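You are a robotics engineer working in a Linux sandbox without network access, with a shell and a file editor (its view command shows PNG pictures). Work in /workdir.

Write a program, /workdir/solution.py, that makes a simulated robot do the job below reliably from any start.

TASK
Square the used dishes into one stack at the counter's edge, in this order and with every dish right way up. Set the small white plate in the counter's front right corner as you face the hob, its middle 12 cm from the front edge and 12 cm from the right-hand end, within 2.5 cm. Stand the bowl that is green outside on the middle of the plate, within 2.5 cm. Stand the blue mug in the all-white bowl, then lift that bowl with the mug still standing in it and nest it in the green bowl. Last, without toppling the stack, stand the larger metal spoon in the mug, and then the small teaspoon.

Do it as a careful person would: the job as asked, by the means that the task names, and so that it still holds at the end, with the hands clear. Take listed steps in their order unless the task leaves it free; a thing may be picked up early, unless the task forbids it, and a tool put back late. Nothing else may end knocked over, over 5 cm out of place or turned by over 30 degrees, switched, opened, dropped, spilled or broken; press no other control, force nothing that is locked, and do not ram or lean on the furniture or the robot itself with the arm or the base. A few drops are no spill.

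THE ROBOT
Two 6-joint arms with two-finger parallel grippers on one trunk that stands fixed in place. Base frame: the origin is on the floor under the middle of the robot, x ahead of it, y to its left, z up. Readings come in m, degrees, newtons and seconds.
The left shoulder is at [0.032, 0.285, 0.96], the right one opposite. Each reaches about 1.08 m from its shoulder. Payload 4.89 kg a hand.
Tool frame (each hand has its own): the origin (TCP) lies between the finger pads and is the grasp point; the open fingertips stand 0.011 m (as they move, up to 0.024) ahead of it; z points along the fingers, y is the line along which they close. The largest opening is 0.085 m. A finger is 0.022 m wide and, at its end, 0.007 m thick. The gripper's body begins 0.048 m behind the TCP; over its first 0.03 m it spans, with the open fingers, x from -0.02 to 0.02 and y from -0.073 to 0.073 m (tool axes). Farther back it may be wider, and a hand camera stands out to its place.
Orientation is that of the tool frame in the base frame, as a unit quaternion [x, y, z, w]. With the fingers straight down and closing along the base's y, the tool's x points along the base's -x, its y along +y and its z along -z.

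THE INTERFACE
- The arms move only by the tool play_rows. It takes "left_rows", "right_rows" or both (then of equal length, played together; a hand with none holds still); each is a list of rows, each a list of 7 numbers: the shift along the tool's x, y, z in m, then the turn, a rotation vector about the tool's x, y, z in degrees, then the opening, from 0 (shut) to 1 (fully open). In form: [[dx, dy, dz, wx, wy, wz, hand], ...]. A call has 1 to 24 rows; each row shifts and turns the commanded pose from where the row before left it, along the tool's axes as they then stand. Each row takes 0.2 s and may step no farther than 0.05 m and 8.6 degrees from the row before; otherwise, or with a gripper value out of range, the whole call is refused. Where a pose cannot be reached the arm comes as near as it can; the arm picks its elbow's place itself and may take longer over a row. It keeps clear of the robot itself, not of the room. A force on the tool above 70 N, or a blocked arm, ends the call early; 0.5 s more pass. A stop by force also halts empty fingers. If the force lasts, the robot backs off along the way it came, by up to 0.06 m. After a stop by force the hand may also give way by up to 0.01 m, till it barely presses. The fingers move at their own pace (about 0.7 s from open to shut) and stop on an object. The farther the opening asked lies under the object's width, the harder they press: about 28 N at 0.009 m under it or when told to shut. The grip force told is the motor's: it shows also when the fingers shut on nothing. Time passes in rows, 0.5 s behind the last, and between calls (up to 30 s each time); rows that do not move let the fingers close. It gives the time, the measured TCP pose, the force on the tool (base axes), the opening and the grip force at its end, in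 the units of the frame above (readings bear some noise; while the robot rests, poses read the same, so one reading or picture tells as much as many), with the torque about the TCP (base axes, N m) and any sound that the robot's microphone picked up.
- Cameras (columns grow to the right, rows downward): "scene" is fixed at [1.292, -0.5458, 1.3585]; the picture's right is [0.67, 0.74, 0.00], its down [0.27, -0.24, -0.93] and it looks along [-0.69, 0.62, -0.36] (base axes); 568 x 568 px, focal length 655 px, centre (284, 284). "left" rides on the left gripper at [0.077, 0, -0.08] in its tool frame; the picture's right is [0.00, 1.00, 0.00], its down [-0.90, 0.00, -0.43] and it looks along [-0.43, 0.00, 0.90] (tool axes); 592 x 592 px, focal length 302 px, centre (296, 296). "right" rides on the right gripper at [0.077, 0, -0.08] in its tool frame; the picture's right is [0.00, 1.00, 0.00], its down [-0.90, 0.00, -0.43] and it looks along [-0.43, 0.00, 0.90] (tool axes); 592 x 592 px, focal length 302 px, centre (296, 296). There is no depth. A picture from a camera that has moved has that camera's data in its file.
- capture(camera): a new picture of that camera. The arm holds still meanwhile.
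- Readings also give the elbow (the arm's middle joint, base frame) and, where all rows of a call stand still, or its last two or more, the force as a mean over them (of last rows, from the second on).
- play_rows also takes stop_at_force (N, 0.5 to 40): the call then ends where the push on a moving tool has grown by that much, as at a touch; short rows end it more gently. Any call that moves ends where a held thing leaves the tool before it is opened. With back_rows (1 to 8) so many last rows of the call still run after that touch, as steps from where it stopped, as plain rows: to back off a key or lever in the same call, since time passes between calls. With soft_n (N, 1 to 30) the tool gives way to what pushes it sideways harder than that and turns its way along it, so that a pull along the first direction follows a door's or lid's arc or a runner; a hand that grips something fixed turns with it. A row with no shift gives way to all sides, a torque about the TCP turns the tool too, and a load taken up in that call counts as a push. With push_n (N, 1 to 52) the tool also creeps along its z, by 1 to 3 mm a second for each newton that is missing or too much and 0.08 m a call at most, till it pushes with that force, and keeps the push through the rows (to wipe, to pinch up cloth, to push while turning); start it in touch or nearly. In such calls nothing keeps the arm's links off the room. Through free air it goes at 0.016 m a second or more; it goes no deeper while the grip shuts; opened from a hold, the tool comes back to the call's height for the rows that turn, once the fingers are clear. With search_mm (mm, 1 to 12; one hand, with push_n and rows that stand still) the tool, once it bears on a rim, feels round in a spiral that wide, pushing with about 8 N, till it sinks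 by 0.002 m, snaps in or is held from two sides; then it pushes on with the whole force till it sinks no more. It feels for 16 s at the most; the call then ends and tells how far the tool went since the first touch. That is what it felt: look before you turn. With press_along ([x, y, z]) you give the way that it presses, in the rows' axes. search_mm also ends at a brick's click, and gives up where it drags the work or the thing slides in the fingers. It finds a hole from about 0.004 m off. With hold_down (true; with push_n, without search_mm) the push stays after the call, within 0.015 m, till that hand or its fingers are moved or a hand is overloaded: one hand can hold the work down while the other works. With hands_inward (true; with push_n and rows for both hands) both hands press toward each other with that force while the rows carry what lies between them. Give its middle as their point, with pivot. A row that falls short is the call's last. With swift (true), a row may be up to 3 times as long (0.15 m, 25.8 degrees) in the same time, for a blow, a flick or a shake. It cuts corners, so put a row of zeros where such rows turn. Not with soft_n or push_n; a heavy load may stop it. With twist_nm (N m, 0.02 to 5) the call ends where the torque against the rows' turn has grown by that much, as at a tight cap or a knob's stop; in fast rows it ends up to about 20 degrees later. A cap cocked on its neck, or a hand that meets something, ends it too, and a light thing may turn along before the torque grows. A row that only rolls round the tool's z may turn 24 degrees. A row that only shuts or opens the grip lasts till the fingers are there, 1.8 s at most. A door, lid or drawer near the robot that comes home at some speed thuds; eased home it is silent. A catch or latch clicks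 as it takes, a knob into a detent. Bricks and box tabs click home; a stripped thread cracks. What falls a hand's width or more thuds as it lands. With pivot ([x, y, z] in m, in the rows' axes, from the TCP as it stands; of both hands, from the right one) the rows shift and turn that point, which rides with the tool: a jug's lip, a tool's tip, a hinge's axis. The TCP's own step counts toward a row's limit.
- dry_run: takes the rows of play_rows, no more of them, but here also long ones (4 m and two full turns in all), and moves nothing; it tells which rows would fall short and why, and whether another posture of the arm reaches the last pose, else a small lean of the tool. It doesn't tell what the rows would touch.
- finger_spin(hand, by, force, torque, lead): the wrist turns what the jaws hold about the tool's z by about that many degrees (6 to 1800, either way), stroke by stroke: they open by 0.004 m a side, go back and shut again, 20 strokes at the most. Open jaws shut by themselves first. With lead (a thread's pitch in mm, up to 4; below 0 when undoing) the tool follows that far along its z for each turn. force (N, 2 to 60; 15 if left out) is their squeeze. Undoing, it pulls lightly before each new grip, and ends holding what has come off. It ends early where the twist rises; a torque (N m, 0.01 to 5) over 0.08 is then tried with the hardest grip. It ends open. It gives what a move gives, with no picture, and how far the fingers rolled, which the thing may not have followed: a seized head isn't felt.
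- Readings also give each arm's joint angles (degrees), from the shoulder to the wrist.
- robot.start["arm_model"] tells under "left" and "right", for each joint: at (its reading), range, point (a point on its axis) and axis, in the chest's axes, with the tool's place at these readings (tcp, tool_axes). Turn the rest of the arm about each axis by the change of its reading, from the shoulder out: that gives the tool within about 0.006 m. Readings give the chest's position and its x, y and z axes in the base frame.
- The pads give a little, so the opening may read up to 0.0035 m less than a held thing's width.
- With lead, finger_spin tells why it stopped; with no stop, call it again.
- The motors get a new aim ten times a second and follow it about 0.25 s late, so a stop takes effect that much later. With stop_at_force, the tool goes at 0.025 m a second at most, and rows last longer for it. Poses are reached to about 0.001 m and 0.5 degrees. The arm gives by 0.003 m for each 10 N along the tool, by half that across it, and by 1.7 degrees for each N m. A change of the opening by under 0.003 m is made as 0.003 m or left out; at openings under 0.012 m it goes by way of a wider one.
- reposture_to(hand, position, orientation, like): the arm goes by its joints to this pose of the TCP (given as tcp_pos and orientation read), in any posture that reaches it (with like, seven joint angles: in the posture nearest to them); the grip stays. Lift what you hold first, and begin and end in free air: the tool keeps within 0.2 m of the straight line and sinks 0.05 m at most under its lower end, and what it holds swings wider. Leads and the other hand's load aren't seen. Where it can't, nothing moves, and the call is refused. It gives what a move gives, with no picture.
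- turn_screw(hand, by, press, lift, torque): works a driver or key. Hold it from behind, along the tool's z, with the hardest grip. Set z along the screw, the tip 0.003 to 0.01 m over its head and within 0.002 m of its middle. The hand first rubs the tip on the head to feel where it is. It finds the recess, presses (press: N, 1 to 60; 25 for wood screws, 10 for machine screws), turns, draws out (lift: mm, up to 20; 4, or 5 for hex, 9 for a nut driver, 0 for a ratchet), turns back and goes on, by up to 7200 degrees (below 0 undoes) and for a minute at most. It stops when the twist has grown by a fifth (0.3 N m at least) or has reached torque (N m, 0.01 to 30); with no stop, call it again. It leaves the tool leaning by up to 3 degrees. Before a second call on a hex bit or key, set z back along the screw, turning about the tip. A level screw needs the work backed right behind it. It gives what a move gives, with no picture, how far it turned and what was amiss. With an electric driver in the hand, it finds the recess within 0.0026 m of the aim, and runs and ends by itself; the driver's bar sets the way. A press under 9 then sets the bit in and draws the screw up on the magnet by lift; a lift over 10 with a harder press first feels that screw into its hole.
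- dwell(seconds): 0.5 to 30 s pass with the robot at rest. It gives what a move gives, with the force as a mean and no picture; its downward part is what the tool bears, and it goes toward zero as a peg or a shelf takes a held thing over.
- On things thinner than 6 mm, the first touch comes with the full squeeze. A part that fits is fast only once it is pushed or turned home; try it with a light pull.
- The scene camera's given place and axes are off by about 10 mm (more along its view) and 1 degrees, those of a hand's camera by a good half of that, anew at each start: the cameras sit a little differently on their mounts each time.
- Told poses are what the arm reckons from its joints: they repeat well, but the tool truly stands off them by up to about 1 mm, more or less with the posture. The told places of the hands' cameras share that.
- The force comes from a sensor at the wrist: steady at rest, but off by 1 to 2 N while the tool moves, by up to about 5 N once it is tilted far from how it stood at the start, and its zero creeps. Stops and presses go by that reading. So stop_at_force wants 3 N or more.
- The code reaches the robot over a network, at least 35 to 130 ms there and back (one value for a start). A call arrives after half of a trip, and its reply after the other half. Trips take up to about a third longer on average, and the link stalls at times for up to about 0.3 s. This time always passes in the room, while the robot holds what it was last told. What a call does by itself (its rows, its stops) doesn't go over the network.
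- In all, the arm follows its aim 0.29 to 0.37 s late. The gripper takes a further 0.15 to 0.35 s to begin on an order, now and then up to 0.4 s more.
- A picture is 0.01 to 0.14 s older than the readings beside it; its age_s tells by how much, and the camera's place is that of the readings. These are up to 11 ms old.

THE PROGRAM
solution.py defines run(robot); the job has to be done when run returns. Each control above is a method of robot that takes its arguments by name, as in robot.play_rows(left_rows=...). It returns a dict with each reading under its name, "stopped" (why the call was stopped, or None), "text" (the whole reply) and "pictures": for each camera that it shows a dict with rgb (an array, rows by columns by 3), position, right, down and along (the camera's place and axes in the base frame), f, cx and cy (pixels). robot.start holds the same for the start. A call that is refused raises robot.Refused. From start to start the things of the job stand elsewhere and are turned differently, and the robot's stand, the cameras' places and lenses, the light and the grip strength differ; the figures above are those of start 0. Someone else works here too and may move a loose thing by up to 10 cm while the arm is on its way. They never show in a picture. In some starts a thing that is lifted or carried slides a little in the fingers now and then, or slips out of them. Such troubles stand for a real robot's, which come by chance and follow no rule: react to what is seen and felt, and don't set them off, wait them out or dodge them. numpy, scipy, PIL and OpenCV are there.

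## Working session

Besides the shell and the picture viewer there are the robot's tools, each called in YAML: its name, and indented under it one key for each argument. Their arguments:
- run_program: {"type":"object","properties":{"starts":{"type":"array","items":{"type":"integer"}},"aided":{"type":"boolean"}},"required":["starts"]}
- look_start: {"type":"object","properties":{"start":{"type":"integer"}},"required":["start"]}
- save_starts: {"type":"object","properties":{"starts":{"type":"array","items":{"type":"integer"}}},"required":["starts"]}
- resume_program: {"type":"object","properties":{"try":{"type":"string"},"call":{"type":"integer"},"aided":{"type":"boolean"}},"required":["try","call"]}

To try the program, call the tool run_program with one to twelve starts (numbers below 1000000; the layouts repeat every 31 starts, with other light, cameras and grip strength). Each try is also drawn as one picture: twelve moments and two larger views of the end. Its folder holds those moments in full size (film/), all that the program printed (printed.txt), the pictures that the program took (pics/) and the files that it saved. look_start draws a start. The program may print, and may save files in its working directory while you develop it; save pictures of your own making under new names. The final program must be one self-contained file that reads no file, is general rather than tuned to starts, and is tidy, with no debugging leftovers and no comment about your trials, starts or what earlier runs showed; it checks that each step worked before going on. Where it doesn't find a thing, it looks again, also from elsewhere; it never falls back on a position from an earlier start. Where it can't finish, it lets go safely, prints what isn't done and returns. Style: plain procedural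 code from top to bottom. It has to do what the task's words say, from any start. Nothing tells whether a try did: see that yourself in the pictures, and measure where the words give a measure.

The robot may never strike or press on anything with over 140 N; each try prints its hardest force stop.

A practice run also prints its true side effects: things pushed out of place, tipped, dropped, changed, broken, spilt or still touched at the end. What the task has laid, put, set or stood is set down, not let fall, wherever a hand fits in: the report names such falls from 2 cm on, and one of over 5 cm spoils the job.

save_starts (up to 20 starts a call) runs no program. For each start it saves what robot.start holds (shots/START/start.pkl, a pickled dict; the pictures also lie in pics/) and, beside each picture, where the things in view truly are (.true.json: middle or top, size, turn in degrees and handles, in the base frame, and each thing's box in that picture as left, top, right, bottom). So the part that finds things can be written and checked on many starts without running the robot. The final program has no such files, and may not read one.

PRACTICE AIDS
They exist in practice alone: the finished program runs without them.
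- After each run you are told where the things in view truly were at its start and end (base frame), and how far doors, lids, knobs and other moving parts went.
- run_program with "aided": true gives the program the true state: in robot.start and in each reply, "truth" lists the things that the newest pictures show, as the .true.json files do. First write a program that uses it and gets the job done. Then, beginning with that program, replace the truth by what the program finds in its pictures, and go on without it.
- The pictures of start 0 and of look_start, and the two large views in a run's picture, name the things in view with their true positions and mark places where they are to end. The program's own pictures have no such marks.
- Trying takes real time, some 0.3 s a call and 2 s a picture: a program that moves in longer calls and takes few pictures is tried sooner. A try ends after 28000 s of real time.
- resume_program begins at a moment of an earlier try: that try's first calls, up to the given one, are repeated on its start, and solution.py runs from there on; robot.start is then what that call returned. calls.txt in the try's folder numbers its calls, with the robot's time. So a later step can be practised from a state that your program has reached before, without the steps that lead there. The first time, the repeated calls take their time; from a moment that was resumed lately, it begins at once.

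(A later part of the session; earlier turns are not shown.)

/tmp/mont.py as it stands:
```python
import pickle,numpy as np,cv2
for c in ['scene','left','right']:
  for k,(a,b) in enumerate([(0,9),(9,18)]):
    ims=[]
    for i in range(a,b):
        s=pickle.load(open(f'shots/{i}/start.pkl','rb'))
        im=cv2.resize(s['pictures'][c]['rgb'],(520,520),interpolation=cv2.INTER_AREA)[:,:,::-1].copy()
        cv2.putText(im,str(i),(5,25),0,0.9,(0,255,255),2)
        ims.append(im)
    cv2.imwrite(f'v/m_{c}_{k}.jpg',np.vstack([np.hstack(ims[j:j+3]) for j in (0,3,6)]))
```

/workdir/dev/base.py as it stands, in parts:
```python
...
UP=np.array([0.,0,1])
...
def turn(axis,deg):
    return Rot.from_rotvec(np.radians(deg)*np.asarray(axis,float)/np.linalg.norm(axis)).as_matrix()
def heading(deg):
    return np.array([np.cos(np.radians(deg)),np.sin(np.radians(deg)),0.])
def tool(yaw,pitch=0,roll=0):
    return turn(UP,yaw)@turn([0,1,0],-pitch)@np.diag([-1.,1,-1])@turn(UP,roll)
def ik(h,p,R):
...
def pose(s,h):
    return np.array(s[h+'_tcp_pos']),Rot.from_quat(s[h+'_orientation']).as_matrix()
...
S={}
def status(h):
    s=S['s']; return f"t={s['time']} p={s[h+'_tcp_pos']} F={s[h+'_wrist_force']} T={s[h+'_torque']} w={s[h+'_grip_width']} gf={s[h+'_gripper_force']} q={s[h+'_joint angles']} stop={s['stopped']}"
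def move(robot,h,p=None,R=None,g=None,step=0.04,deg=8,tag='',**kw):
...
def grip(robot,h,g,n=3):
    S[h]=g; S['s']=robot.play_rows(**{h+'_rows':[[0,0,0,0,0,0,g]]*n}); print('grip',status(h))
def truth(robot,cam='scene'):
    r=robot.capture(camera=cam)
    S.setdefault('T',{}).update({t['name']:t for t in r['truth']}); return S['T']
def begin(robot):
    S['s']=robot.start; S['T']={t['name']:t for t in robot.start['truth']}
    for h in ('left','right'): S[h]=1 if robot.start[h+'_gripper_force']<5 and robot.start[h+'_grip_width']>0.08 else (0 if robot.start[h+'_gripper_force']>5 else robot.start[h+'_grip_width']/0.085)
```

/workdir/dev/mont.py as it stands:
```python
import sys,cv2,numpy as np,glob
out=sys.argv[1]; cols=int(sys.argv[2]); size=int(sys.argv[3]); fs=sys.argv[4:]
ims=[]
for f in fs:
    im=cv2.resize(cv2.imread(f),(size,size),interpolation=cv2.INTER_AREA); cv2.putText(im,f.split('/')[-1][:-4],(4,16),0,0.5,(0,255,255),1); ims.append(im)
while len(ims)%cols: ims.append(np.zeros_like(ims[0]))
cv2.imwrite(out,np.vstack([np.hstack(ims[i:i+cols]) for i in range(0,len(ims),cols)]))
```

```bash
cd /workdir; head -20 runs/003_start4/printed.txt | cut -c1-260; ls runs/003_start4/pics/*.png; python3 dev/mont.py v/a.jpg 3 592 $(ls runs/003_start4/pics/*.png | tail -n +5 | head -9 | sed -n '1p;2p;3p;4p;7p;8p')
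```

```text
 right err [ 0.4 -0.3  0.6] 0.4 t=3.1 p=[0.4504, -0.3003, 1.2006] F=[0.6, -0.6, 0.9] T=[-0.01, 0.02, 0.07] w=0.0853 gf=0.1 q=[-21.3, -19.6, 0.0, 100.8, 74.7, 60.5, -102.7] stop=None
 right err [-0.2 -0.4 -1.2] 0.5 t=5.0 p=[0.4298, -0.2204, 0.9938] F=[0.6, -2.2, 2.0] T=[-0.1, -0.02, 0.11] w=0.0853 gf=0.1 q=[-25.5, -10.7, 0.0, 135.0, 87.4, 32.1, -131.7] stop=None
tip low 0.00016321344058067844
 left err [-0.2  0.5 -0.1] 0.2 t=9.2 p=[0.3558, -0.0212, 1.0528] F=[0.4, 1.1, -0.1] T=[-0.14, -0.02, -0.2] w=0.016 gf=0.1 q=[56.0, 11.3, 0.0, 134.2, 208.9, 123.2, -74.7] stop=None
 left err [ 0.4 -0.1 -0.7] 0.3 t=10.5 p=[0.3658, -0.0252, 0.9422] F=[0.6, 0.8, -0.8] T=[-0.16, -0.11, -0.15] w=0.016 gf=0.0 q=[54.9, 31.2, 0.0, 135.3, 230.6, 121.9, -75.7] stop=None
 left err [ 0.6 -0.9  0.4] 0.3 t=11.9 p=[0.3801, -0.0311, 0.9333] F=[0.1, 0.9, -0.7] T=[-0.17, -0.11, -0.15] w=0.016 gf=0.0 q=[53.5, 33.0, 0.0, 133.7, 230.5, 120.6, -75.9] stop=None
in left err [-14.4   5.3   0.7] 0.4 t=13.4 p=[0.3886, -0.0335, 0.9336] F=[0.1, 0.7, -0.8] T=[-0.17, -0.14, -0.15] w=0.016 gf=0.1 q=[52.7, 33.1, 0.0, 132.8, 230.0, 119.9, -76.3] stop=stopped in row 1 (left hand): the force on the tool changed by as much as was 
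grip t=15.2 p=[0.3887, -0.0335, 0.9335] F=[1.1, 0.9, 1.9] T=[-0.26, -0.08, -0.15] w=0.002 gf=31.7 q=[52.7, 33.2, 0.0, 132.8, 230.2, 119.9, -76.2] stop=None
{'name': 'side plate', 'centre': [0.496, -0.074, 0.923], 'size': [0.2, 0.197, 0.02], 'yaw': -7.0, 'tilt': 3, 'foot_top_z': [0.906, 0.94]}
lift left err [-0.  -0.5 -0.8] 0.2 t=17.0 p=[0.403, -0.0393, 0.9721] F=[0.4, 0.5, -3.3] T=[-0.12, 0.06, -0.22] w=0.0032 gf=32.3 q=[51.6, 27.3, 0.0, 131.1, 222.9, 119.1, -77.1] stop=None
t=19.6 p=[0.4029, -0.0389, 0.972] F=[0.3, 1.0, -3.4] T=[-0.14, 0.06, -0.25] w=0.0032 gf=32.7 q=[51.6, 27.3, 0.0, 131.2, 223.1, 119.1, -77.2] stop=None
{'name': 'side plate', 'centre': [0.505, -0.078, 0.932], 'size': [0.2, 0.197, 0.02], 'yaw': -6.0, 'tilt': 15, 'foot_top_z': [0.891, 0.974]}
down left err [-0.1  0.4  8.5] 0.6 t=22.2 p=[0.4029, -0.0384, 0.9364] F=[1.9, 1.2, -1.4] T=[-0.22, 0.06, -0.12] w=0.002 gf=31.7 q=[51.6, 33.9, 0.0, 131.1, 230.2, 119.2, -77.1] stop=stopped in row 5 (left hand): the force on the tool changed by as much as was a
grip t=24.0 p=[0.4029, -0.0385, 0.9367] F=[1.6, 0.7, -0.8] T=[-0.17, -0.05, -0.2] w=0.016 gf=0.0 q=[51.7, 33.7, 0.0, 131.1, 229.8, 119.4, -77.2] stop=None
 left err [ 0.3 -0.7 -0.2] 0.3 t=25.5 p=[0.3656, -0.0255, 0.9365] F=[1.1, 0.7, -1.4] T=[-0.17, -0.16, -0.18] w=0.016 gf=0.1 q=[55.0, 32.0, 0.0, 135.2, 230.9, 122.1, -75.1] stop=None
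{'name': 'side plate', 'centre': [0.51, -0.08, 0.92], 'size': [0.2, 0.197, 0.02], 'yaw': -8.0, 'tilt': 0, 'foot_top_z': [0.91, 0.93]}
tip low 0.0008270183982808099
 left err [-0.5  0.2  0.2] 0.2 t=26.8 p=[0.3745, -0.0307, 0.9464] F=[0.8, 0.9, -0.8] T=[-0.16, -0.07, -0.17] w=0.016 gf=0.1 q=[52.6, 21.4, 0.0, 134.2, 208.0, 117.0, -70.8] stop=None
 left err [-0.3  0.3 -0.2] 0.2 t=28.3 p=[0.3888, -0.0357, 0.936] F=[1.0, 0.9, -0.7] T=[-0.17, -0.04, -0.18] w=0.016 gf=0.0 q=[51.3, 24.0, 0.0, 132.8, 209.5, 116.0, -71.6] stop=None
in left err [-19.4   7.   -0. ] 0.2 t=29.5 p=[0.3932, -0.0375, 0.9362] F=[1.5, 0.8, -1.3] T=[-0.18, -0.09, -0.19] w=0.016 gf=0.0 q=[51.0, 24.3, 0.0, 132.2, 209.3, 115.8, -71.9] stop=stopped in row 1 (left hand): the force on the tool changed by as much as was 
runs/003_start4/pics/000_left.png
runs/003_start4/pics/000_right.png
runs/003_start4/pics/000_scene.png
runs/003_start4/pics/003_right.png
runs/003_start4/pics/010_right.png
runs/003_start4/pics/012_right.png
runs/003_start4/pics/016_right.png
runs/003_start4/pics/017_left.png
runs/003_start4/pics/022_right.png
runs/003_start4/pics/023_right.png
runs/003_start4/pics/028_right.png
runs/003_start4/pics/030_right.png
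runs/003_start4/pics/034_right.png
runs/003_start4/pics/035_left.png
runs/003_start4/pics/040_right.png
```

View /workdir/v/a.jpg

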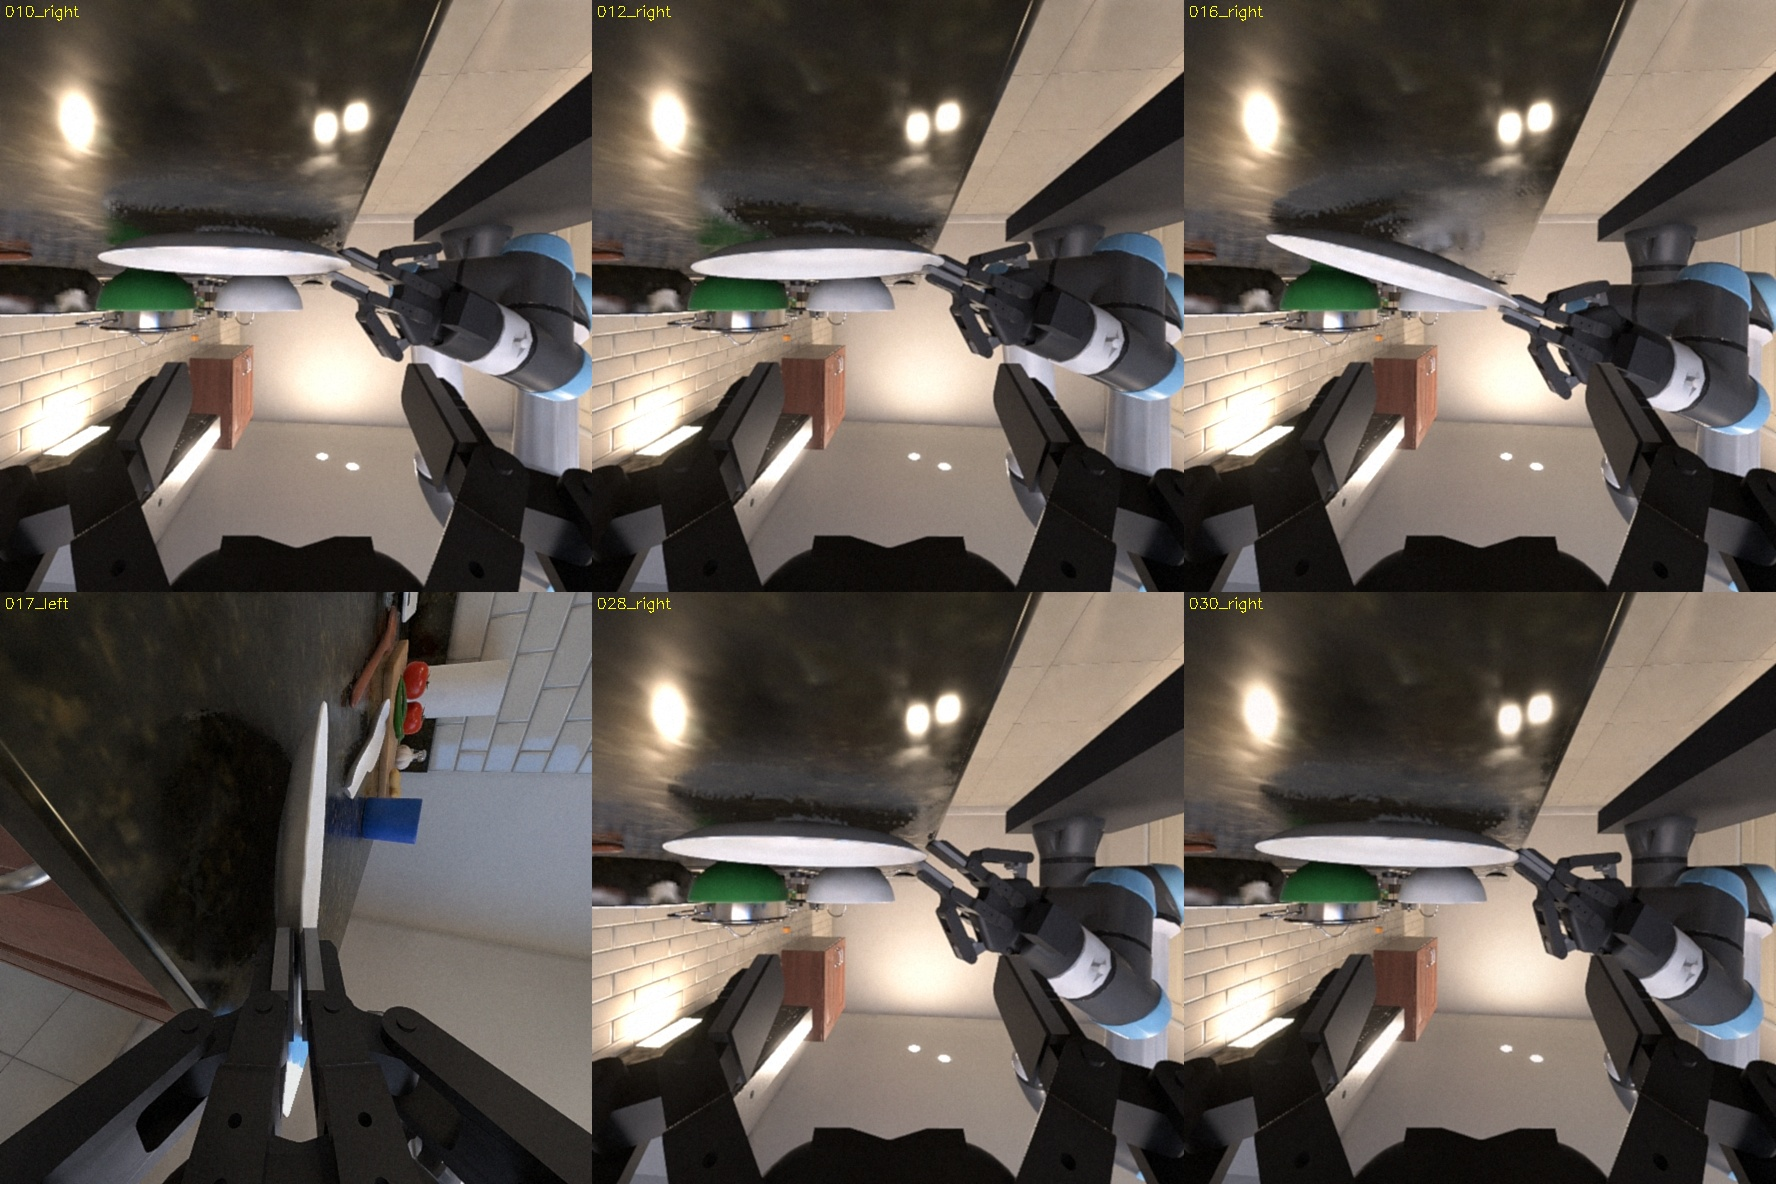

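```bash
cd /workdir; cat > dev/e1.py <<'E'
def run(robot):
    begin(robot)
    T=S['T']; top=0.91
    h='left'; az=-20
    g=0.016
    move(robot,'right',[0.5,-0.3,0.96],tool(0),0)
    move(robot,'right',[0.5,-0.3,0.92],tool(0),0,step=0.002,stop_at_force=3,tag='touch shut')
    move(robot,'right',[0.5,-0.3,0.96],tool(0),0.3)
    move(robot,'right',[0.5,-0.3,0.92],tool(0),0.3,step=0.002,stop_at_force=3,tag='touch .3')
    for tilt in (45,35,30,26):
        move(robot,'right',[0.56,-0.3,0.97],tool(0,90-tilt,-90),g/0.085)
        move(robot,'right',[0.56,-0.3,0.95],None,g/0.085)
        move(robot,'right',[0.56,-0.3,0.92],None,step=0.002,stop_at_force=3,tag='touch tilt %d'%tilt)
        z=pose(S['s'],'right')[0][2]-top; print(tilt,z, 'model',0.0235*np.sin(np.radians(tilt))+0.015*np.cos(np.radians(tilt)))
        move(robot,'right',[0.56,-0.3,0.97])
    move(robot,'right',[0.45,-0.3,1.1],tool(80,30),1)
    move(robot,'right',[0.43,-0.22,0.995],tool(85,65),1)
    for k,(tilt,depth) in enumerate([(18,0.018),(30,0.012),(12,0.024)]):
        c=np.array(truth(robot,'right')['side plate']['centre'])
        R=tool(az,90-tilt,90); z=R[:,2]; n=np.cross(z,np.cross(UP,z)); n/=np.linalg.norm(n)
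        low=np.array([c[0],c[1],top+0.0025])-0.099*heading(az)+heading(az)*(depth*np.cos(np.radians(tilt))-0.007*np.sin(np.radians(tilt)))
        p=low-z*0.0235+n*(g/2+0.007)
        if k==0: move(robot,h,p-0.05*heading(az)+0.12*UP,R,g/0.085)
        move(robot,h,p-0.04*heading(az)+0.01*UP,R,g/0.085)
        move(robot,h,p-0.025*heading(az),R,stop_at_force=6)
        move(robot,h,p,R,stop_at_force=6,tag='in')
        print(c,truth(robot,'right')['side plate'])
        grip(robot,h,0)
        print(truth(robot,'right')['side plate'])
        move(robot,h,p+0.04*UP,R,step=0.01,tag='lift')
        S['s']=robot.dwell(seconds=2); print(status(h))
        print(truth(robot,'right')['side plate'])
        move(robot,h,p-0.001*UP,R,step=0.01,stop_at_force=4,tag='down')
        grip(robot,h,g/0.085)
        move(robot,h,pose(S['s'],h)[0]-0.04*heading(az),R,step=0.01)
        print(truth(robot,'right')['side plate'])
E
cat dev/base.py dev/e1.py > solution.py
```

```text
(no output)
```

run_program:
  starts: [4]
  aided: true

```text
start 4: the program ran to its end; ended at 93 s after 65 calls; force stops 0; side effects: none; picture: runs/004_start4/film.png
truly, at the start (base frame, m): side plate middle [0.497, -0.073, 0.92], turned -6.0 degrees; counter front strip top [0.535, 0.7, 0.91], turned -90.0 degrees; scrap bowl middle [0.7, 0.14, 0.944], turned -90.0 degrees; mug middle [0.875, -0.257, 0.957], turned -9.0 degrees; cereal bowl middle [0.527, 0.177, 0.944], turned -175.0 degrees; spoon middle [0.51, 0.485, 0.919], turned 178.0 degrees; teaspoon middle [0.466, 0.306, 0.917], turned 13.0 degrees
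truly, at the end (base frame, m): side plate middle [0.521, -0.086, 0.92], turned -9.0 degrees; counter front strip top [0.535, 0.7, 0.91], turned -90.0 degrees; scrap bowl middle [0.7, 0.14, 0.944], turned -90.0 degrees; mug middle [0.875, -0.257, 0.957], turned -9.0 degrees; cereal bowl middle [0.527, 0.177, 0.944], turned -175.0 degrees; spoon middle [0.51, 0.485, 0.919], turned 178.0 degrees; teaspoon middle [0.466, 0.306, 0.917], turned 13.0 degrees; top utensil unit drawer middle [0.655, 0.203, 0.789], slid to 0.0 (shut 0.0, open 0.475); spoon rest middle [0.815, -0.115, 0.924], turned 3.0 degrees
truly, parts that move: store cupboard door turns from 0 (shut) to 108 (open) degrees: 0 at the start, 0 to 0 on the way, 0 at the end; top utensil unit drawer slides from 0 (shut) to 475 (open) mm: 0 at the start, 0 to 0 on the way, 0 at the end
2], 'yaw': -9.0, 'tilt': 0, 'foot_top_z': [0.91, 0.93]}
 left err [ 0.4 -0.2  0.1] 0.4 t=78.0 p=[0.3708, -0.0314, 0.9422] F=[0.9, 0.8, -0.8] T=[-0.16, -0.11, -0.19] w=0.016 gf=0.2 q=[56.1, 40.2, 0.0, 131.4, 246.6, 125.4, -80.9] stop=None
 left err [-0.5  0.1  0.2] 0.4 t=79.5 p=[0.384, -0.0362, 0.9323] F=[0.4, 0.9, -0.7] T=[-0.15, -0.1, -0.18] w=0.016 gf=0.0 q=[54.7, 42.7, 0.0, 129.7, 248.4, 123.7, -82.1] stop=None
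in left err [-23.4   8.8   0.2] 0.3 t=80.5 p=[0.3846, -0.0361, 0.9323] F=[0.9, 1.1, -0.9] T=[-0.17, -0.11, -0.23] w=0.016 gf=0.1 q=[54.6, 42.6, 0.0, 129.7, 248.3, 123.6, -82.1] stop=stopped in row 1 (left hand): the force on the tool changed by as much as was asked; the commanded pose now lies on the row's line, as far along as the tool got
[ 0.499 -0.078  0.92 ] {'name': 'side plate', 'centre': [0.499, -0.078, 0.92], 'size': [0.2, 0.197, 0.02], 'yaw': -9.0, 'tilt': 0, 'foot_top_z': [0.91, 0.93]}
grip t=82.5 p=[0.3848, -0.0363, 0.933] F=[1.2, 0.6, 1.5] T=[-0.19, -0.27, -0.19] w=0.0 gf=28.7 q=[54.6, 42.7, 0.0, 129.6, 248.5, 123.6, -82.2] stop=None
{'name': 'side plate', 'centre': [0.498, -0.078, 0.921], 'size': [0.2, 0.197, 0.02], 'yaw': -9.0, 'tilt': 1, 'foot_top_z': [0.908, 0.934]}
lift left err [ 0.3 -0.2 -1. ] 0.3 t=84.3 p=[0.4083, -0.0451, 0.9711] F=[0.2, 1.0, -2.8] T=[-0.21, -0.12, -0.24] w=0.0 gf=28.6 q=[52.4, 36.2, 0.0, 128.3, 240.1, 121.4, -82.2] stop=None
t=86.9 p=[0.4082, -0.0453, 0.9712] F=[0.7, 0.8, -3.0] T=[-0.2, -0.13, -0.19] w=0.0 gf=28.0 q=[52.4, 36.2, 0.0, 128.2, 240.1, 121.5, -82.2] stop=None
{'name': 'side plate', 'centre': [0.516, -0.085, 0.932], 'size': [0.2, 0.197, 0.02], 'yaw': -8.0, 'tilt': 15, 'foot_top_z': [0.893, 0.971]}
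down left err [-0.4  0.8  3.4] 0.3 t=89.5 p=[0.4076, -0.0441, 0.9345] F=[0.4, 0.9, -0.3] T=[-0.21, -0.15, -0.2] w=0.0 gf=27.5 q=[52.5, 42.2, 0.0, 127.5, 245.3, 121.6, -82.5] stop=stopped in row 5 (left hand): the force on the tool changed by as much as was asked; the commanded pose now lies on the row's line, as far along as the tool got
grip t=91.3 p=[0.4076, -0.0441, 0.9346] F=[0.2, 1.0, -1.0] T=[-0.17, -0.15, -0.19] w=0.016 gf=0.0 q=[52.5, 42.2, 0.0, 127.5, 245.3, 121.6, -82.5] stop=None
 left err [ 0.3 -0.2  0.2] 0.4 t=92.8 p=[0.3703, -0.0306, 0.9348] F=[1.0, 0.0, -1.3] T=[-0.14, -0.16, -0.11] w=0.016 gf=0.0 q=[55.9, 42.0, 0.0, 131.3, 249.0, 124.9, -81.7] stop=None
{'name': 'side plate', 'centre': [0.521, -0.086, 0.92], 'size': [0.2, 0.197, 0.02], 'yaw': -9.0, 'tilt': 0, 'foot_top_z': [0.91, 0.93]}
```

```bash
cd /workdir; d=$(ls -d runs/* | tail -1); grep -v '^ \(left\|right\)' $d/printed.txt | sed 's/q=\[[^]]*\]//; s/.size.: [^]]*\]//' | cut -c1-170; python3 dev/mont.py v/a.jpg 3 500 $(ls $d/pics/*.png | tail -n +4 | sed -n '2p;3p;4p;7p;8p;9p;12p;13p;14p')
```

```text
touch shut right err [ 0.1  0.2 13.7] 0.4 t=6.4 p=[0.5001, -0.2998, 0.9337] F=[-0.3, 0.3, 1.1] T=[-0.02, -0.06, 0.02] w=0.0 gf=25.9  stop=stopped in row 15 (right hand): 
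touch .3 right err [ 0.3  0.  13.6] 0.3 t=11.6 p=[0.5003, -0.3, 0.9336] F=[0.3, 0.5, 0.7] T=[-0.09, 0.06, 0.02] w=0.026 gf=0.0  stop=stopped in row 15 (right hand): the f
touch tilt 45 right err [-0.1 -0.5 16.8] 0.0 t=18.3 p=[0.5599, -0.3005, 0.9368] F=[1.4, 2.9, 1.5] T=[-0.23, 0.31, -0.28] w=0.016 gf=0.1  stop=stopped in row 9 (right hand
45 0.026799999999999935 model 0.02722361107568208
touch tilt 35 right err [ 0.4  0.3 16.4] 0.0 t=23.7 p=[0.5604, -0.2997, 0.9364] F=[1.6, 3.4, 3.1] T=[-0.21, 0.45, -0.38] w=0.0155 gf=0.0  stop=stopped in row 10 (right ha
35 0.02639999999999998 model 0.025766326918584458
touch tilt 30 right err [ 0.2  0.1 16. ] 0.1 t=29.0 p=[0.5602, -0.2999, 0.936] F=[1.4, 3.8, 2.5] T=[-0.21, 0.39, -0.46] w=0.0155 gf=0.0  stop=stopped in row 9 (right hand
30 0.026000000000000023 model 0.024740381056766576
touch tilt 26 right err [-0.5 -0.2 18.9] 0.2 t=33.9 p=[0.5595, -0.3002, 0.9389] F=[1.4, 3.2, 1.3] T=[-0.14, 0.44, -0.4] w=0.016 gf=0.0  stop=stopped in row 8 (right hand)
26 0.028899999999999926 model 0.023783632644030824
in left err [-1.   0.6  0.5] 0.3 t=47.8 p=[0.4004, -0.0376, 0.9345] F=[-0.2, 1.8, -0.7] T=[-0.17, -0.12, -0.2] w=0.016 gf=0.0  stop=None
[ 0.497 -0.073  0.92 ] {'name': 'side plate', 'centre': [0.498, -0.074, 0.92], , 'yaw': -6.0, 'tilt': 0, 'foot_top_z': [0.91, 0.93]}
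grip t=49.6 p=[0.4011, -0.0373, 0.9336] F=[0.8, 0.7, -0.2] T=[0.01, 0.3, -0.16] w=0.004 gf=34.6  stop=None
{'name': 'side plate', 'centre': [0.499, -0.076, 0.932], , 'yaw': -7.0, 'tilt': 5, 'foot_top_z': [0.912, 0.952]}
lift left err [-0.2  0.1  0.2] 0.5 t=51.5 p=[0.4012, -0.0381, 0.9742] F=[0.9, 0.5, -3.9] T=[0.0, 0.26, -0.16] w=0.004 gf=34.4  stop=None
t=54.0 p=[0.4013, -0.0382, 0.974] F=[0.9, 0.5, -4.0] T=[-0.01, 0.24, -0.17] w=0.004 gf=34.2  stop=None
{'name': 'side plate', 'centre': [0.499, -0.077, 0.975], , 'yaw': -8.0, 'tilt': 6, 'foot_top_z': [0.953, 0.997]}
down left err [-0.5  0.1  0.7] 0.3 t=56.5 p=[0.4009, -0.0381, 0.9337] F=[0.5, 1.0, -3.6] T=[-0.01, 0.28, -0.19] w=0.004 gf=34.4  stop=None
grip t=58.2 p=[0.4012, -0.038, 0.9341] F=[1.0, 1.8, 2.0] T=[-0.17, -0.11, -0.23] w=0.0155 gf=0.0  stop=None
{'name': 'side plate', 'centre': [0.498, -0.077, 0.92], , 'yaw': -8.0, 'tilt': 0, 'foot_top_z': [0.91, 0.93]}
in left err [ 0.  -0.5  0.1] 0.3 t=64.4 p=[0.3994, -0.0416, 0.9373] F=[1.4, 1.6, -0.7] T=[-0.21, -0.02, -0.29] w=0.016 gf=0.1  stop=None
[ 0.498 -0.077  0.92 ] {'name': 'side plate', 'centre': [0.498, -0.077, 0.92], , 'yaw': -8.0, 'tilt': 0, 'foot_top_z': [0.91, 0.93]}
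grip t=66.2 p=[0.3995, -0.0415, 0.9369] F=[1.1, 1.7, -0.5] T=[-0.25, 0.0, -0.24] w=0.0032 gf=32.8  stop=None
{'name': 'side plate', 'centre': [0.499, -0.078, 0.921], , 'yaw': -9.0, 'tilt': 1, 'foot_top_z': [0.908, 0.934]}
lift left err [-0.2 -0.1  0.2] 0.3 t=68.0 p=[0.3992, -0.0412, 0.9774] F=[1.3, 0.6, -4.1] T=[-0.01, 0.27, -0.18] w=0.0032 gf=32.8  stop=None
t=70.6 p=[0.3991, -0.0412, 0.9775] F=[1.3, 0.9, -4.2] T=[-0.04, 0.27, -0.21] w=0.0032 gf=32.4  stop=None
{'name': 'side plate', 'centre': [0.498, -0.078, 0.955], , 'yaw': -9.0, 'tilt': 6, 'foot_top_z': [0.932, 0.977]}
down left err [-0.2 -0.2  0.2] 0.8 t=73.1 p=[0.3992, -0.0413, 0.9364] F=[0.5, 1.0, -1.7] T=[-0.21, -0.06, -0.18] w=0.0032 gf=32.4  stop=None
grip t=74.8 p=[0.3992, -0.0413, 0.9365] F=[1.6, 1.3, -0.5] T=[-0.17, 0.0, -0.25] w=0.016 gf=0.0  stop=None
{'name': 'side plate', 'centre': [0.499, -0.078, 0.92], , 'yaw': -9.0, 'tilt': 0, 'foot_top_z': [0.91, 0.93]}
in left err [-23.4   8.8   0.2] 0.3 t=80.5 p=[0.3846, -0.0361, 0.9323] F=[0.9, 1.1, -0.9] T=[-0.17, -0.11, -0.23] w=0.016 gf=0.1  stop=stopped in row 1 (left hand): the f
[ 0.499 -0.078  0.92 ] {'name': 'side plate', 'centre': [0.499, -0.078, 0.92], , 'yaw': -9.0, 'tilt': 0, 'foot_top_z': [0.91, 0.93]}
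grip t=82.5 p=[0.3848, -0.0363, 0.933] F=[1.2, 0.6, 1.5] T=[-0.19, -0.27, -0.19] w=0.0 gf=28.7  stop=None
{'name': 'side plate', 'centre': [0.498, -0.078, 0.921], , 'yaw': -9.0, 'tilt': 1, 'foot_top_z': [0.908, 0.934]}
lift left err [ 0.3 -0.2 -1. ] 0.3 t=84.3 p=[0.4083, -0.0451, 0.9711] F=[0.2, 1.0, -2.8] T=[-0.21, -0.12, -0.24] w=0.0 gf=28.6  stop=None
t=86.9 p=[0.4082, -0.0453, 0.9712] F=[0.7, 0.8, -3.0] T=[-0.2, -0.13, -0.19] w=0.0 gf=28.0  stop=None
{'name': 'side plate', 'centre': [0.516, -0.085, 0.932], , 'yaw': -8.0, 'tilt': 15, 'foot_top_z': [0.893, 0.971]}
down left err [-0.4  0.8  3.4] 0.3 t=89.5 p=[0.4076, -0.0441, 0.9345] F=[0.4, 0.9, -0.3] T=[-0.21, -0.15, -0.2] w=0.0 gf=27.5  stop=stopped in row 5 (left hand): the forc
grip t=91.3 p=[0.4076, -0.0441, 0.9346] F=[0.2, 1.0, -1.0] T=[-0.17, -0.15, -0.19] w=0.016 gf=0.0  stop=None
{'name': 'side plate', 'centre': [0.521, -0.086, 0.92], , 'yaw': -9.0, 'tilt': 0, 'foot_top_z': [0.91, 0.93]}
```

```bash
cd /workdir; cat >> dev/base.py <<'E'
import builtins
def print(*a):
    with open('log.txt','a') as f: builtins.print(*a,file=f)
def status(h):
    s=S['s']; return f"t={s['time']} p={s[h+'_tcp_pos']} F={s[h+'_wrist_force']} T={s[h+'_torque']} w={s[h+'_grip_width']} gf={s[h+'_gripper_force']} {(s['stopped'] or '')[:70]}"
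def show(robot,cam,*names):
    T=truth(robot,cam)
    for n in names: print('    TRUE',n,T[n]['centre'],'yaw',T[n]['yaw'],'tilt',T[n]['tilt'],T[n].get('handles',''))
def frame(z,y):
    z=np.array(z,float); y=y-z*(y@z); y/=np.linalg.norm(y); return np.column_stack([np.cross(y,z),y,z])
def rim_grasp(c,radius,az,tilt,depth,side=1,lean=0):
    u=heading(az); z=-UP*np.cos(np.radians(tilt))-u*np.sin(np.radians(tilt))
    R=frame(z,side*u)@turn([0,1,0],lean)
    return np.array(c)+radius*u+R[:,2]*(depth-0.0235),R
def mug_centre(t):
    return np.array(t['centre'])-0.019*heading(t['yaw'])
E
cat > dev/e2.py <<'E'
def run(robot):
    begin(robot)
    T=S['T']; top=0.91
    goal=np.array(T['counter front strip']['top'])+[-0.135+0.12,-1.1+0.12,0]
    h='left'; az=-20; g=0.016; tilt=30; depth=0.013
    move(robot,'right',[0.4,-0.5,1.25],tool(30),1)
    c=np.array(T['side plate']['centre'])
    R=tool(az,90-tilt,90); z=R[:,2]; n=np.cross(z,np.cross(UP,z)); n/=np.linalg.norm(n)
    low=np.array([c[0],c[1],top+0.0028])-0.099*heading(az)+heading(az)*(depth*np.cos(np.radians(tilt))-0.007*np.sin(np.radians(tilt)))
    p=low-z*0.0235+n*(g/2+0.007)
    move(robot,h,p-0.05*heading(az)+0.12*UP,R,g/0.085)
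    move(robot,h,p-0.03*heading(az)+0.01*UP,R,g/0.085)
    move(robot,h,p-0.02*heading(az),R,stop_at_force=6)
    move(robot,h,p,R,stop_at_force=6,tag='in')
    grip(robot,h,0)
    d=(goal-c)*[1,1,0]
    move(robot,h,p+0.025*UP,R,step=0.01,tag='lift')
    move(robot,h,p+0.025*UP+d,R,step=0.02,tag='carry'); show(robot,'scene','side plate')
    move(robot,h,p+d,R,step=0.01,stop_at_force=6,tag='down')
    grip(robot,h,g/0.085)
    move(robot,h,p+d-0.04*heading(az),R,step=0.02)
    move(robot,h,p+d-0.04*heading(az)+0.15*UP,R)
    move(robot,h,[0.45,0.3,1.2],tool(0),1)
    show(robot,'scene','side plate')
    h='right'
    c=np.array(T['scrap bowl']['centre']); c[2]=top+0.068
    p,R=rim_grasp(c,0.0725,-130,17,0.022,side=-1)
    print(ik(h,p,R))
    move(robot,h,p-0.06*R[:,2],R,0.35); robot.capture(camera=h)
    move(robot,h,p,R,step=0.02,stop_at_force=6,tag='in')
    grip(robot,h,0); show(robot,'scene','scrap bowl')
    move(robot,h,p+0.05*UP,step=0.01,tag='lift'); show(robot,'scene','scrap bowl')
    d=(np.array(T['side plate']['centre'])-c)*[1,1,0]
    move(robot,h,p+0.05*UP+d,step=0.02,tag='carry'); show(robot,'scene','scrap bowl')
    move(robot,h,p+0.0*UP+d,step=0.004,stop_at_force=5,tag='down'); show(robot,'scene','scrap bowl')
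    grip(robot,h,0.35)
    move(robot,h,pose(S['s'],h)[0]-0.06*R[:,2]); show(robot,'scene','scrap bowl')
    c=mug_centre(T['mug']); c[2]=top+0.095
    move(robot,h,c+[-0.2,0,0.1],tool(0),1); robot.capture(camera=h)
    move(robot,h,c+[-0.05,0,0.1],tool(0),1); robot.capture(camera=h)
    move(robot,h,c+[0,-0.15,0.03],tool(90,45),1); robot.capture(camera=h)
    move(robot,h,c+[0,-0.05,0.12],tool(90,0),1); robot.capture(camera=h)
E
cat dev/base.py dev/e2.py > solution.py
```

```text
(no output)
```

run_program:
  starts: [4]
  aided: true

```text
start 4: the program ran to its end; ended at 60 s after 37 calls; force stops 0; side effects: none; picture: runs/005_start4/film.png
truly, at the start (base frame, m): side plate middle [0.497, -0.073, 0.92], turned -6.0 degrees; counter front strip top [0.535, 0.7, 0.91], turned -90.0 degrees; scrap bowl middle [0.7, 0.14, 0.944], turned -90.0 degrees; mug middle [0.875, -0.257, 0.957], turned -9.0 degrees; cereal bowl middle [0.527, 0.177, 0.944], turned -175.0 degrees; spoon middle [0.51, 0.485, 0.919], turned 178.0 degrees; teaspoon middle [0.466, 0.306, 0.917], turned 13.0 degrees
truly, at the end (base frame, m): side plate middle [0.521, -0.281, 0.92], turned -7.0 degrees; counter front strip top [0.535, 0.7, 0.91], turned -90.0 degrees; scrap bowl middle [0.523, -0.278, 0.95], turned -90.0 degrees; mug middle [0.875, -0.257, 0.957], turned -9.0 degrees; cereal bowl middle [0.527, 0.177, 0.944], turned -175.0 degrees; spoon middle [0.51, 0.485, 0.919], turned 178.0 degrees; teaspoon middle [0.466, 0.306, 0.917], turned 13.0 degrees; ginger root middle [1.065, -0.285, 0.942], turned -70.0 degrees; spoon rest middle [0.815, -0.115, 0.924], turned 3.0 degrees; chilli middle [1.04, -0.13, 0.939], turned -96.0 degrees;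 chilli middle [1.075, -0.13, 0.938], turned -82.0 degrees; wooden board middle [1.11, -0.2, 0.919], turned -87.0 degrees; garlic bulb middle [1.165, -0.265, 0.954], turned -90.0 degrees; wooden spoon middle [0.9, -0.015, 0.915], turned 6.0 degrees; tomato middle [1.165, -0.175, 0.954], turned -50.0 degrees; front right knob middle [0.71, 0.4, 0.93], turned to 0.0 degrees (shut 0.0, open 240.0)
truly, parts that move: top utensil unit drawer slides from 0 (shut) to 475 (open) mm: 0 at the start, 0 to 0 on the way, 0 at the end; store cupboard door turns from 0 (shut) to 108 (open) degrees: 0 at the start, 0 to 0 on the way, 0 at the end; front right knob turns from 0 (shut) to 240 (open) degrees: 0 at the start, 0 to 0 on the way, 0 at the end; back right knob turns from 0 (shut) to 240 (open) degrees: 0 at the start, 0 to 0 on the way, 0 at the end; oven temperature dial turns from 0 (shut) to 260 (open) degrees: 0 at the start, 0 to 0 on the way, 0 at the end
```

```bash
cd /workdir; d=$(ls -d runs/* | tail -1); grep -v '^ \(left\|right\)' $d/log.txt | cut -c1-190; tail -4 $d/calls.txt; python3 dev/mont.py v/a.jpg 3 592 $(ls $d/pics/*.png | tail -n 8 | sed -n '2p;4p;5p;6p;7p;8p')
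```

```text
in left err [ 0.4 -0.3  0.1] 0.1 t=10.9 p=[0.3996, -0.0377, 0.9376] F=[0.8, 0.4, -0.7] T=[-0.13, -0.06, -0.12] w=0.016 gf=0.0 
grip t=12.7 p=[0.3995, -0.0375, 0.9374] F=[0.7, 1.2, -1.2] T=[-0.2, -0.06, -0.04] w=0.0035 gf=33.7 
lift left err [-0.6 -0.  -0.1] 0.5 t=14.2 p=[0.3986, -0.0374, 0.9624] F=[1.0, 0.6, -4.6] T=[-0.03, 0.18, -0.15] w=0.0035 gf=33.3 
carry left err [-0.2  0.1 -0.2] 0.4 t=17.1 p=[0.422, -0.2443, 0.9623] F=[0.6, 1.2, -3.7] T=[-0.04, 0.28, -0.19] w=0.004 gf=34.0 
    TRUE side plate [0.52, -0.281, 0.94] yaw -7.0 tilt 6 
down left err [0.2 0.1 0.2] 0.7 t=18.9 p=[0.4224, -0.2443, 0.9377] F=[-0.4, 0.9, -1.3] T=[-0.16, -0.05, -0.07] w=0.0035 gf=33.9 
grip t=20.4 p=[0.4233, -0.2442, 0.9379] F=[0.6, 1.1, -0.8] T=[-0.17, -0.1, -0.2] w=0.016 gf=0.1 
    TRUE side plate [0.521, -0.281, 0.92] yaw -7.0 tilt 0 
[ 28.50761472  32.94131877  76.91897226 125.73986411  83.85076759
  69.36605204]
in right err [-0.  -0.2  0.4] 0.2 t=34.8 p=[0.6531, 0.0839, 0.9798] F=[0.2, 0.5, 0.2] T=[-0.11, 0.03, 0.02] w=0.03 gf=0.0 
grip t=36.7 p=[0.653, 0.0839, 0.9794] F=[0.1, 0.1, -0.3] T=[-0.03, 0.05, 0.08] w=0.0112 gf=37.0 
    TRUE scrap bowl [0.702, 0.142, 0.944] yaw -90.0 tilt 0 
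lift right err [ 0.6 -0.1  0.2] 0.2 t=38.7 p=[0.6537, 0.084, 1.0296] F=[0.5, 0.5, -3.2] T=[-0.27, 0.23, 0.0] w=0.0112 gf=36.6 
    TRUE scrap bowl [0.702, 0.142, 0.994] yaw -90.0 tilt 0 
carry right err [-0.7  1.7 -1.8] 0.4 t=44.1 p=[0.4734, -0.3352, 1.0276] F=[0.3, 0.1, -3.0] T=[-0.2, 0.22, 0.0] w=0.0112 gf=36.8 
    TRUE scrap bowl [0.522, -0.277, 0.992] yaw -90.0 tilt 1 
down right err [0.1 0.8 6. ] 0.4 t=47.6 p=[0.4742, -0.3361, 0.9854] F=[0.4, 0.3, -1.7] T=[-0.21, 0.17, 0.01] w=0.0112 gf=37.3 stopped in row 13 (right hand): the force on the tool changed by
    TRUE scrap bowl [0.523, -0.278, 0.95] yaw -90.0 tilt 0 
grip t=49.4 p=[0.4741, -0.3362, 0.9854] F=[0.1, 0.1, 0.4] T=[-0.04, 0.05, 0.0] w=0.0295 gf=0.1 
    TRUE scrap bowl [0.523, -0.278, 0.95] yaw -90.0 tilt 0 
34 57.7 s play_rows
35 57.8 s capture
36 60.0 s play_rows
37 60.1 s capture
```

View /workdir/v/a.jpg

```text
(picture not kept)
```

```bash
cd /workdir; cat > dev/e3.py <<'E'
def run(robot):
    begin(robot)
    T=truth(robot,'scene'); top=0.91
    h='right'
    c=mug_centre(T['mug']); c[2]=top+0.095; yaw=T['mug']['yaw']
    b=np.array(T['cereal bowl']['centre'])
    az=yaw+180
    p,R=rim_grasp(c,0.0365,az,0,0.025,side=1 if (tool(90)[:,1]@heading(az))>0 else -1)
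    move(robot,h,p+0.06*UP,R,0.35)
    move(robot,h,p,R,step=0.02,stop_at_force=6,tag='in')
    grip(robot,h,0); show(robot,'scene','mug')
    move(robot,h,p+0.09*UP,step=0.01,tag='lift'); show(robot,'scene','mug')
    move(robot,'left',[0.45,0.45,1.15],tool(-80,20),1)
    move(robot,'left',[0.52,0.36,1.06],tool(-90,50),1)
    d=(b-c)*[1,1,0]
    for off in (0,0.006,0.012):
        e=d-off*heading(yaw)
        move(robot,h,p+0.09*UP+e,step=0.03,tag='carry')
        move(robot,h,p+0.04*UP+e,step=0.02)
        move(robot,h,p+0.0*UP+e,step=0.004,stop_at_force=5,tag='down'); show(robot,'left','mug','cereal bowl')
        move(robot,h,p+0.05*UP+e,step=0.02)
    e=d-0.004*heading(yaw)
    move(robot,h,p+0.04*UP+e,step=0.02)
    move(robot,h,p+0.0*UP+e,step=0.004,stop_at_force=5,tag='down')
    grip(robot,h,0.35); show(robot,'left','mug','cereal bowl')
    move(robot,h,pose(S['s'],h)[0]+0.06*UP,step=0.02); show(robot,'left','mug','cereal bowl')
    robot.capture(camera=h)
E
cat dev/base.py dev/e3.py > solution.py
```

```text
(no output)
```

resume_program:
  try: "runs/005_start4"
  call: 37
  aided: true

```text
start 4: the program ran to its end; ended at 101 s after 31 calls; force stops 0; side effects: none; picture: runs/006_start4/film.png
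truly, at the start (base frame, m): side plate middle [0.497, -0.073, 0.92], turned -6.0 degrees; counter front strip top [0.535, 0.7, 0.91], turned -90.0 degrees; scrap bowl middle [0.7, 0.14, 0.944], turned -90.0 degrees; mug middle [0.875, -0.257, 0.957], turned -9.0 degrees; cereal bowl middle [0.527, 0.177, 0.944], turned -175.0 degrees; spoon middle [0.51, 0.485, 0.919], turned 178.0 degrees; teaspoon middle [0.466, 0.306, 0.917], turned 13.0 degrees
truly, at the end (base frame, m): side plate middle [0.521, -0.281, 0.92], turned -7.0 degrees; counter front strip top [0.535, 0.7, 0.91], turned -90.0 degrees; scrap bowl middle [0.523, -0.278, 0.95], turned -90.0 degrees; mug middle [0.542, 0.176, 0.971], turned -2.0 degrees; cereal bowl middle [0.53, 0.177, 0.944], turned -176.0 degrees; spoon middle [0.51, 0.485, 0.919], turned 178.0 degrees; teaspoon middle [0.466, 0.306, 0.917], turned 13.0 degrees; front right knob middle [0.71, 0.4, 0.93], turned to 0.0 degrees (shut 0.0, open 240.0); back right knob middle [0.71, 0.51, 0.93], turned to 0.0 degrees (shut 0.0, open 240.0); warming knob middle [0.71, 0.7, 0.93], turned to 0.0 degrees (shut 0.0, open 240.0); onion slice middle [0.887, 0.197, 0.943], turned 141.0 degrees; glass lid middle [0.931, 0.535, 1.073], turned -90.0 degrees
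truly, parts that move: top utensil unit drawer slides from 0 (shut) to 475 (open) mm: 0 at the start, 0 to 0 on the way, 0 at the end; store cupboard door turns from 0 (shut) to 108 (open) degrees: 0 at the start, 0 to 0 on the way, 0 at the end; front right knob turns from 0 (shut) to 240 (open) degrees: 0 at the start, 0 to 0 on the way, 0 at the end; back right knob turns from 0 (shut) to 240 (open) degrees: 0 at the start, 0 to 0 on the way, 0 at the end; oven temperature dial turns from 0 (shut) to 260 (open) degrees: 0 at the start, 0 to 0 on the way, 0 at the end; warming knob turns from 0 (shut) to 240 (open) degrees: 0 at the start, 0 to 0 on the way, 0 at the end
```

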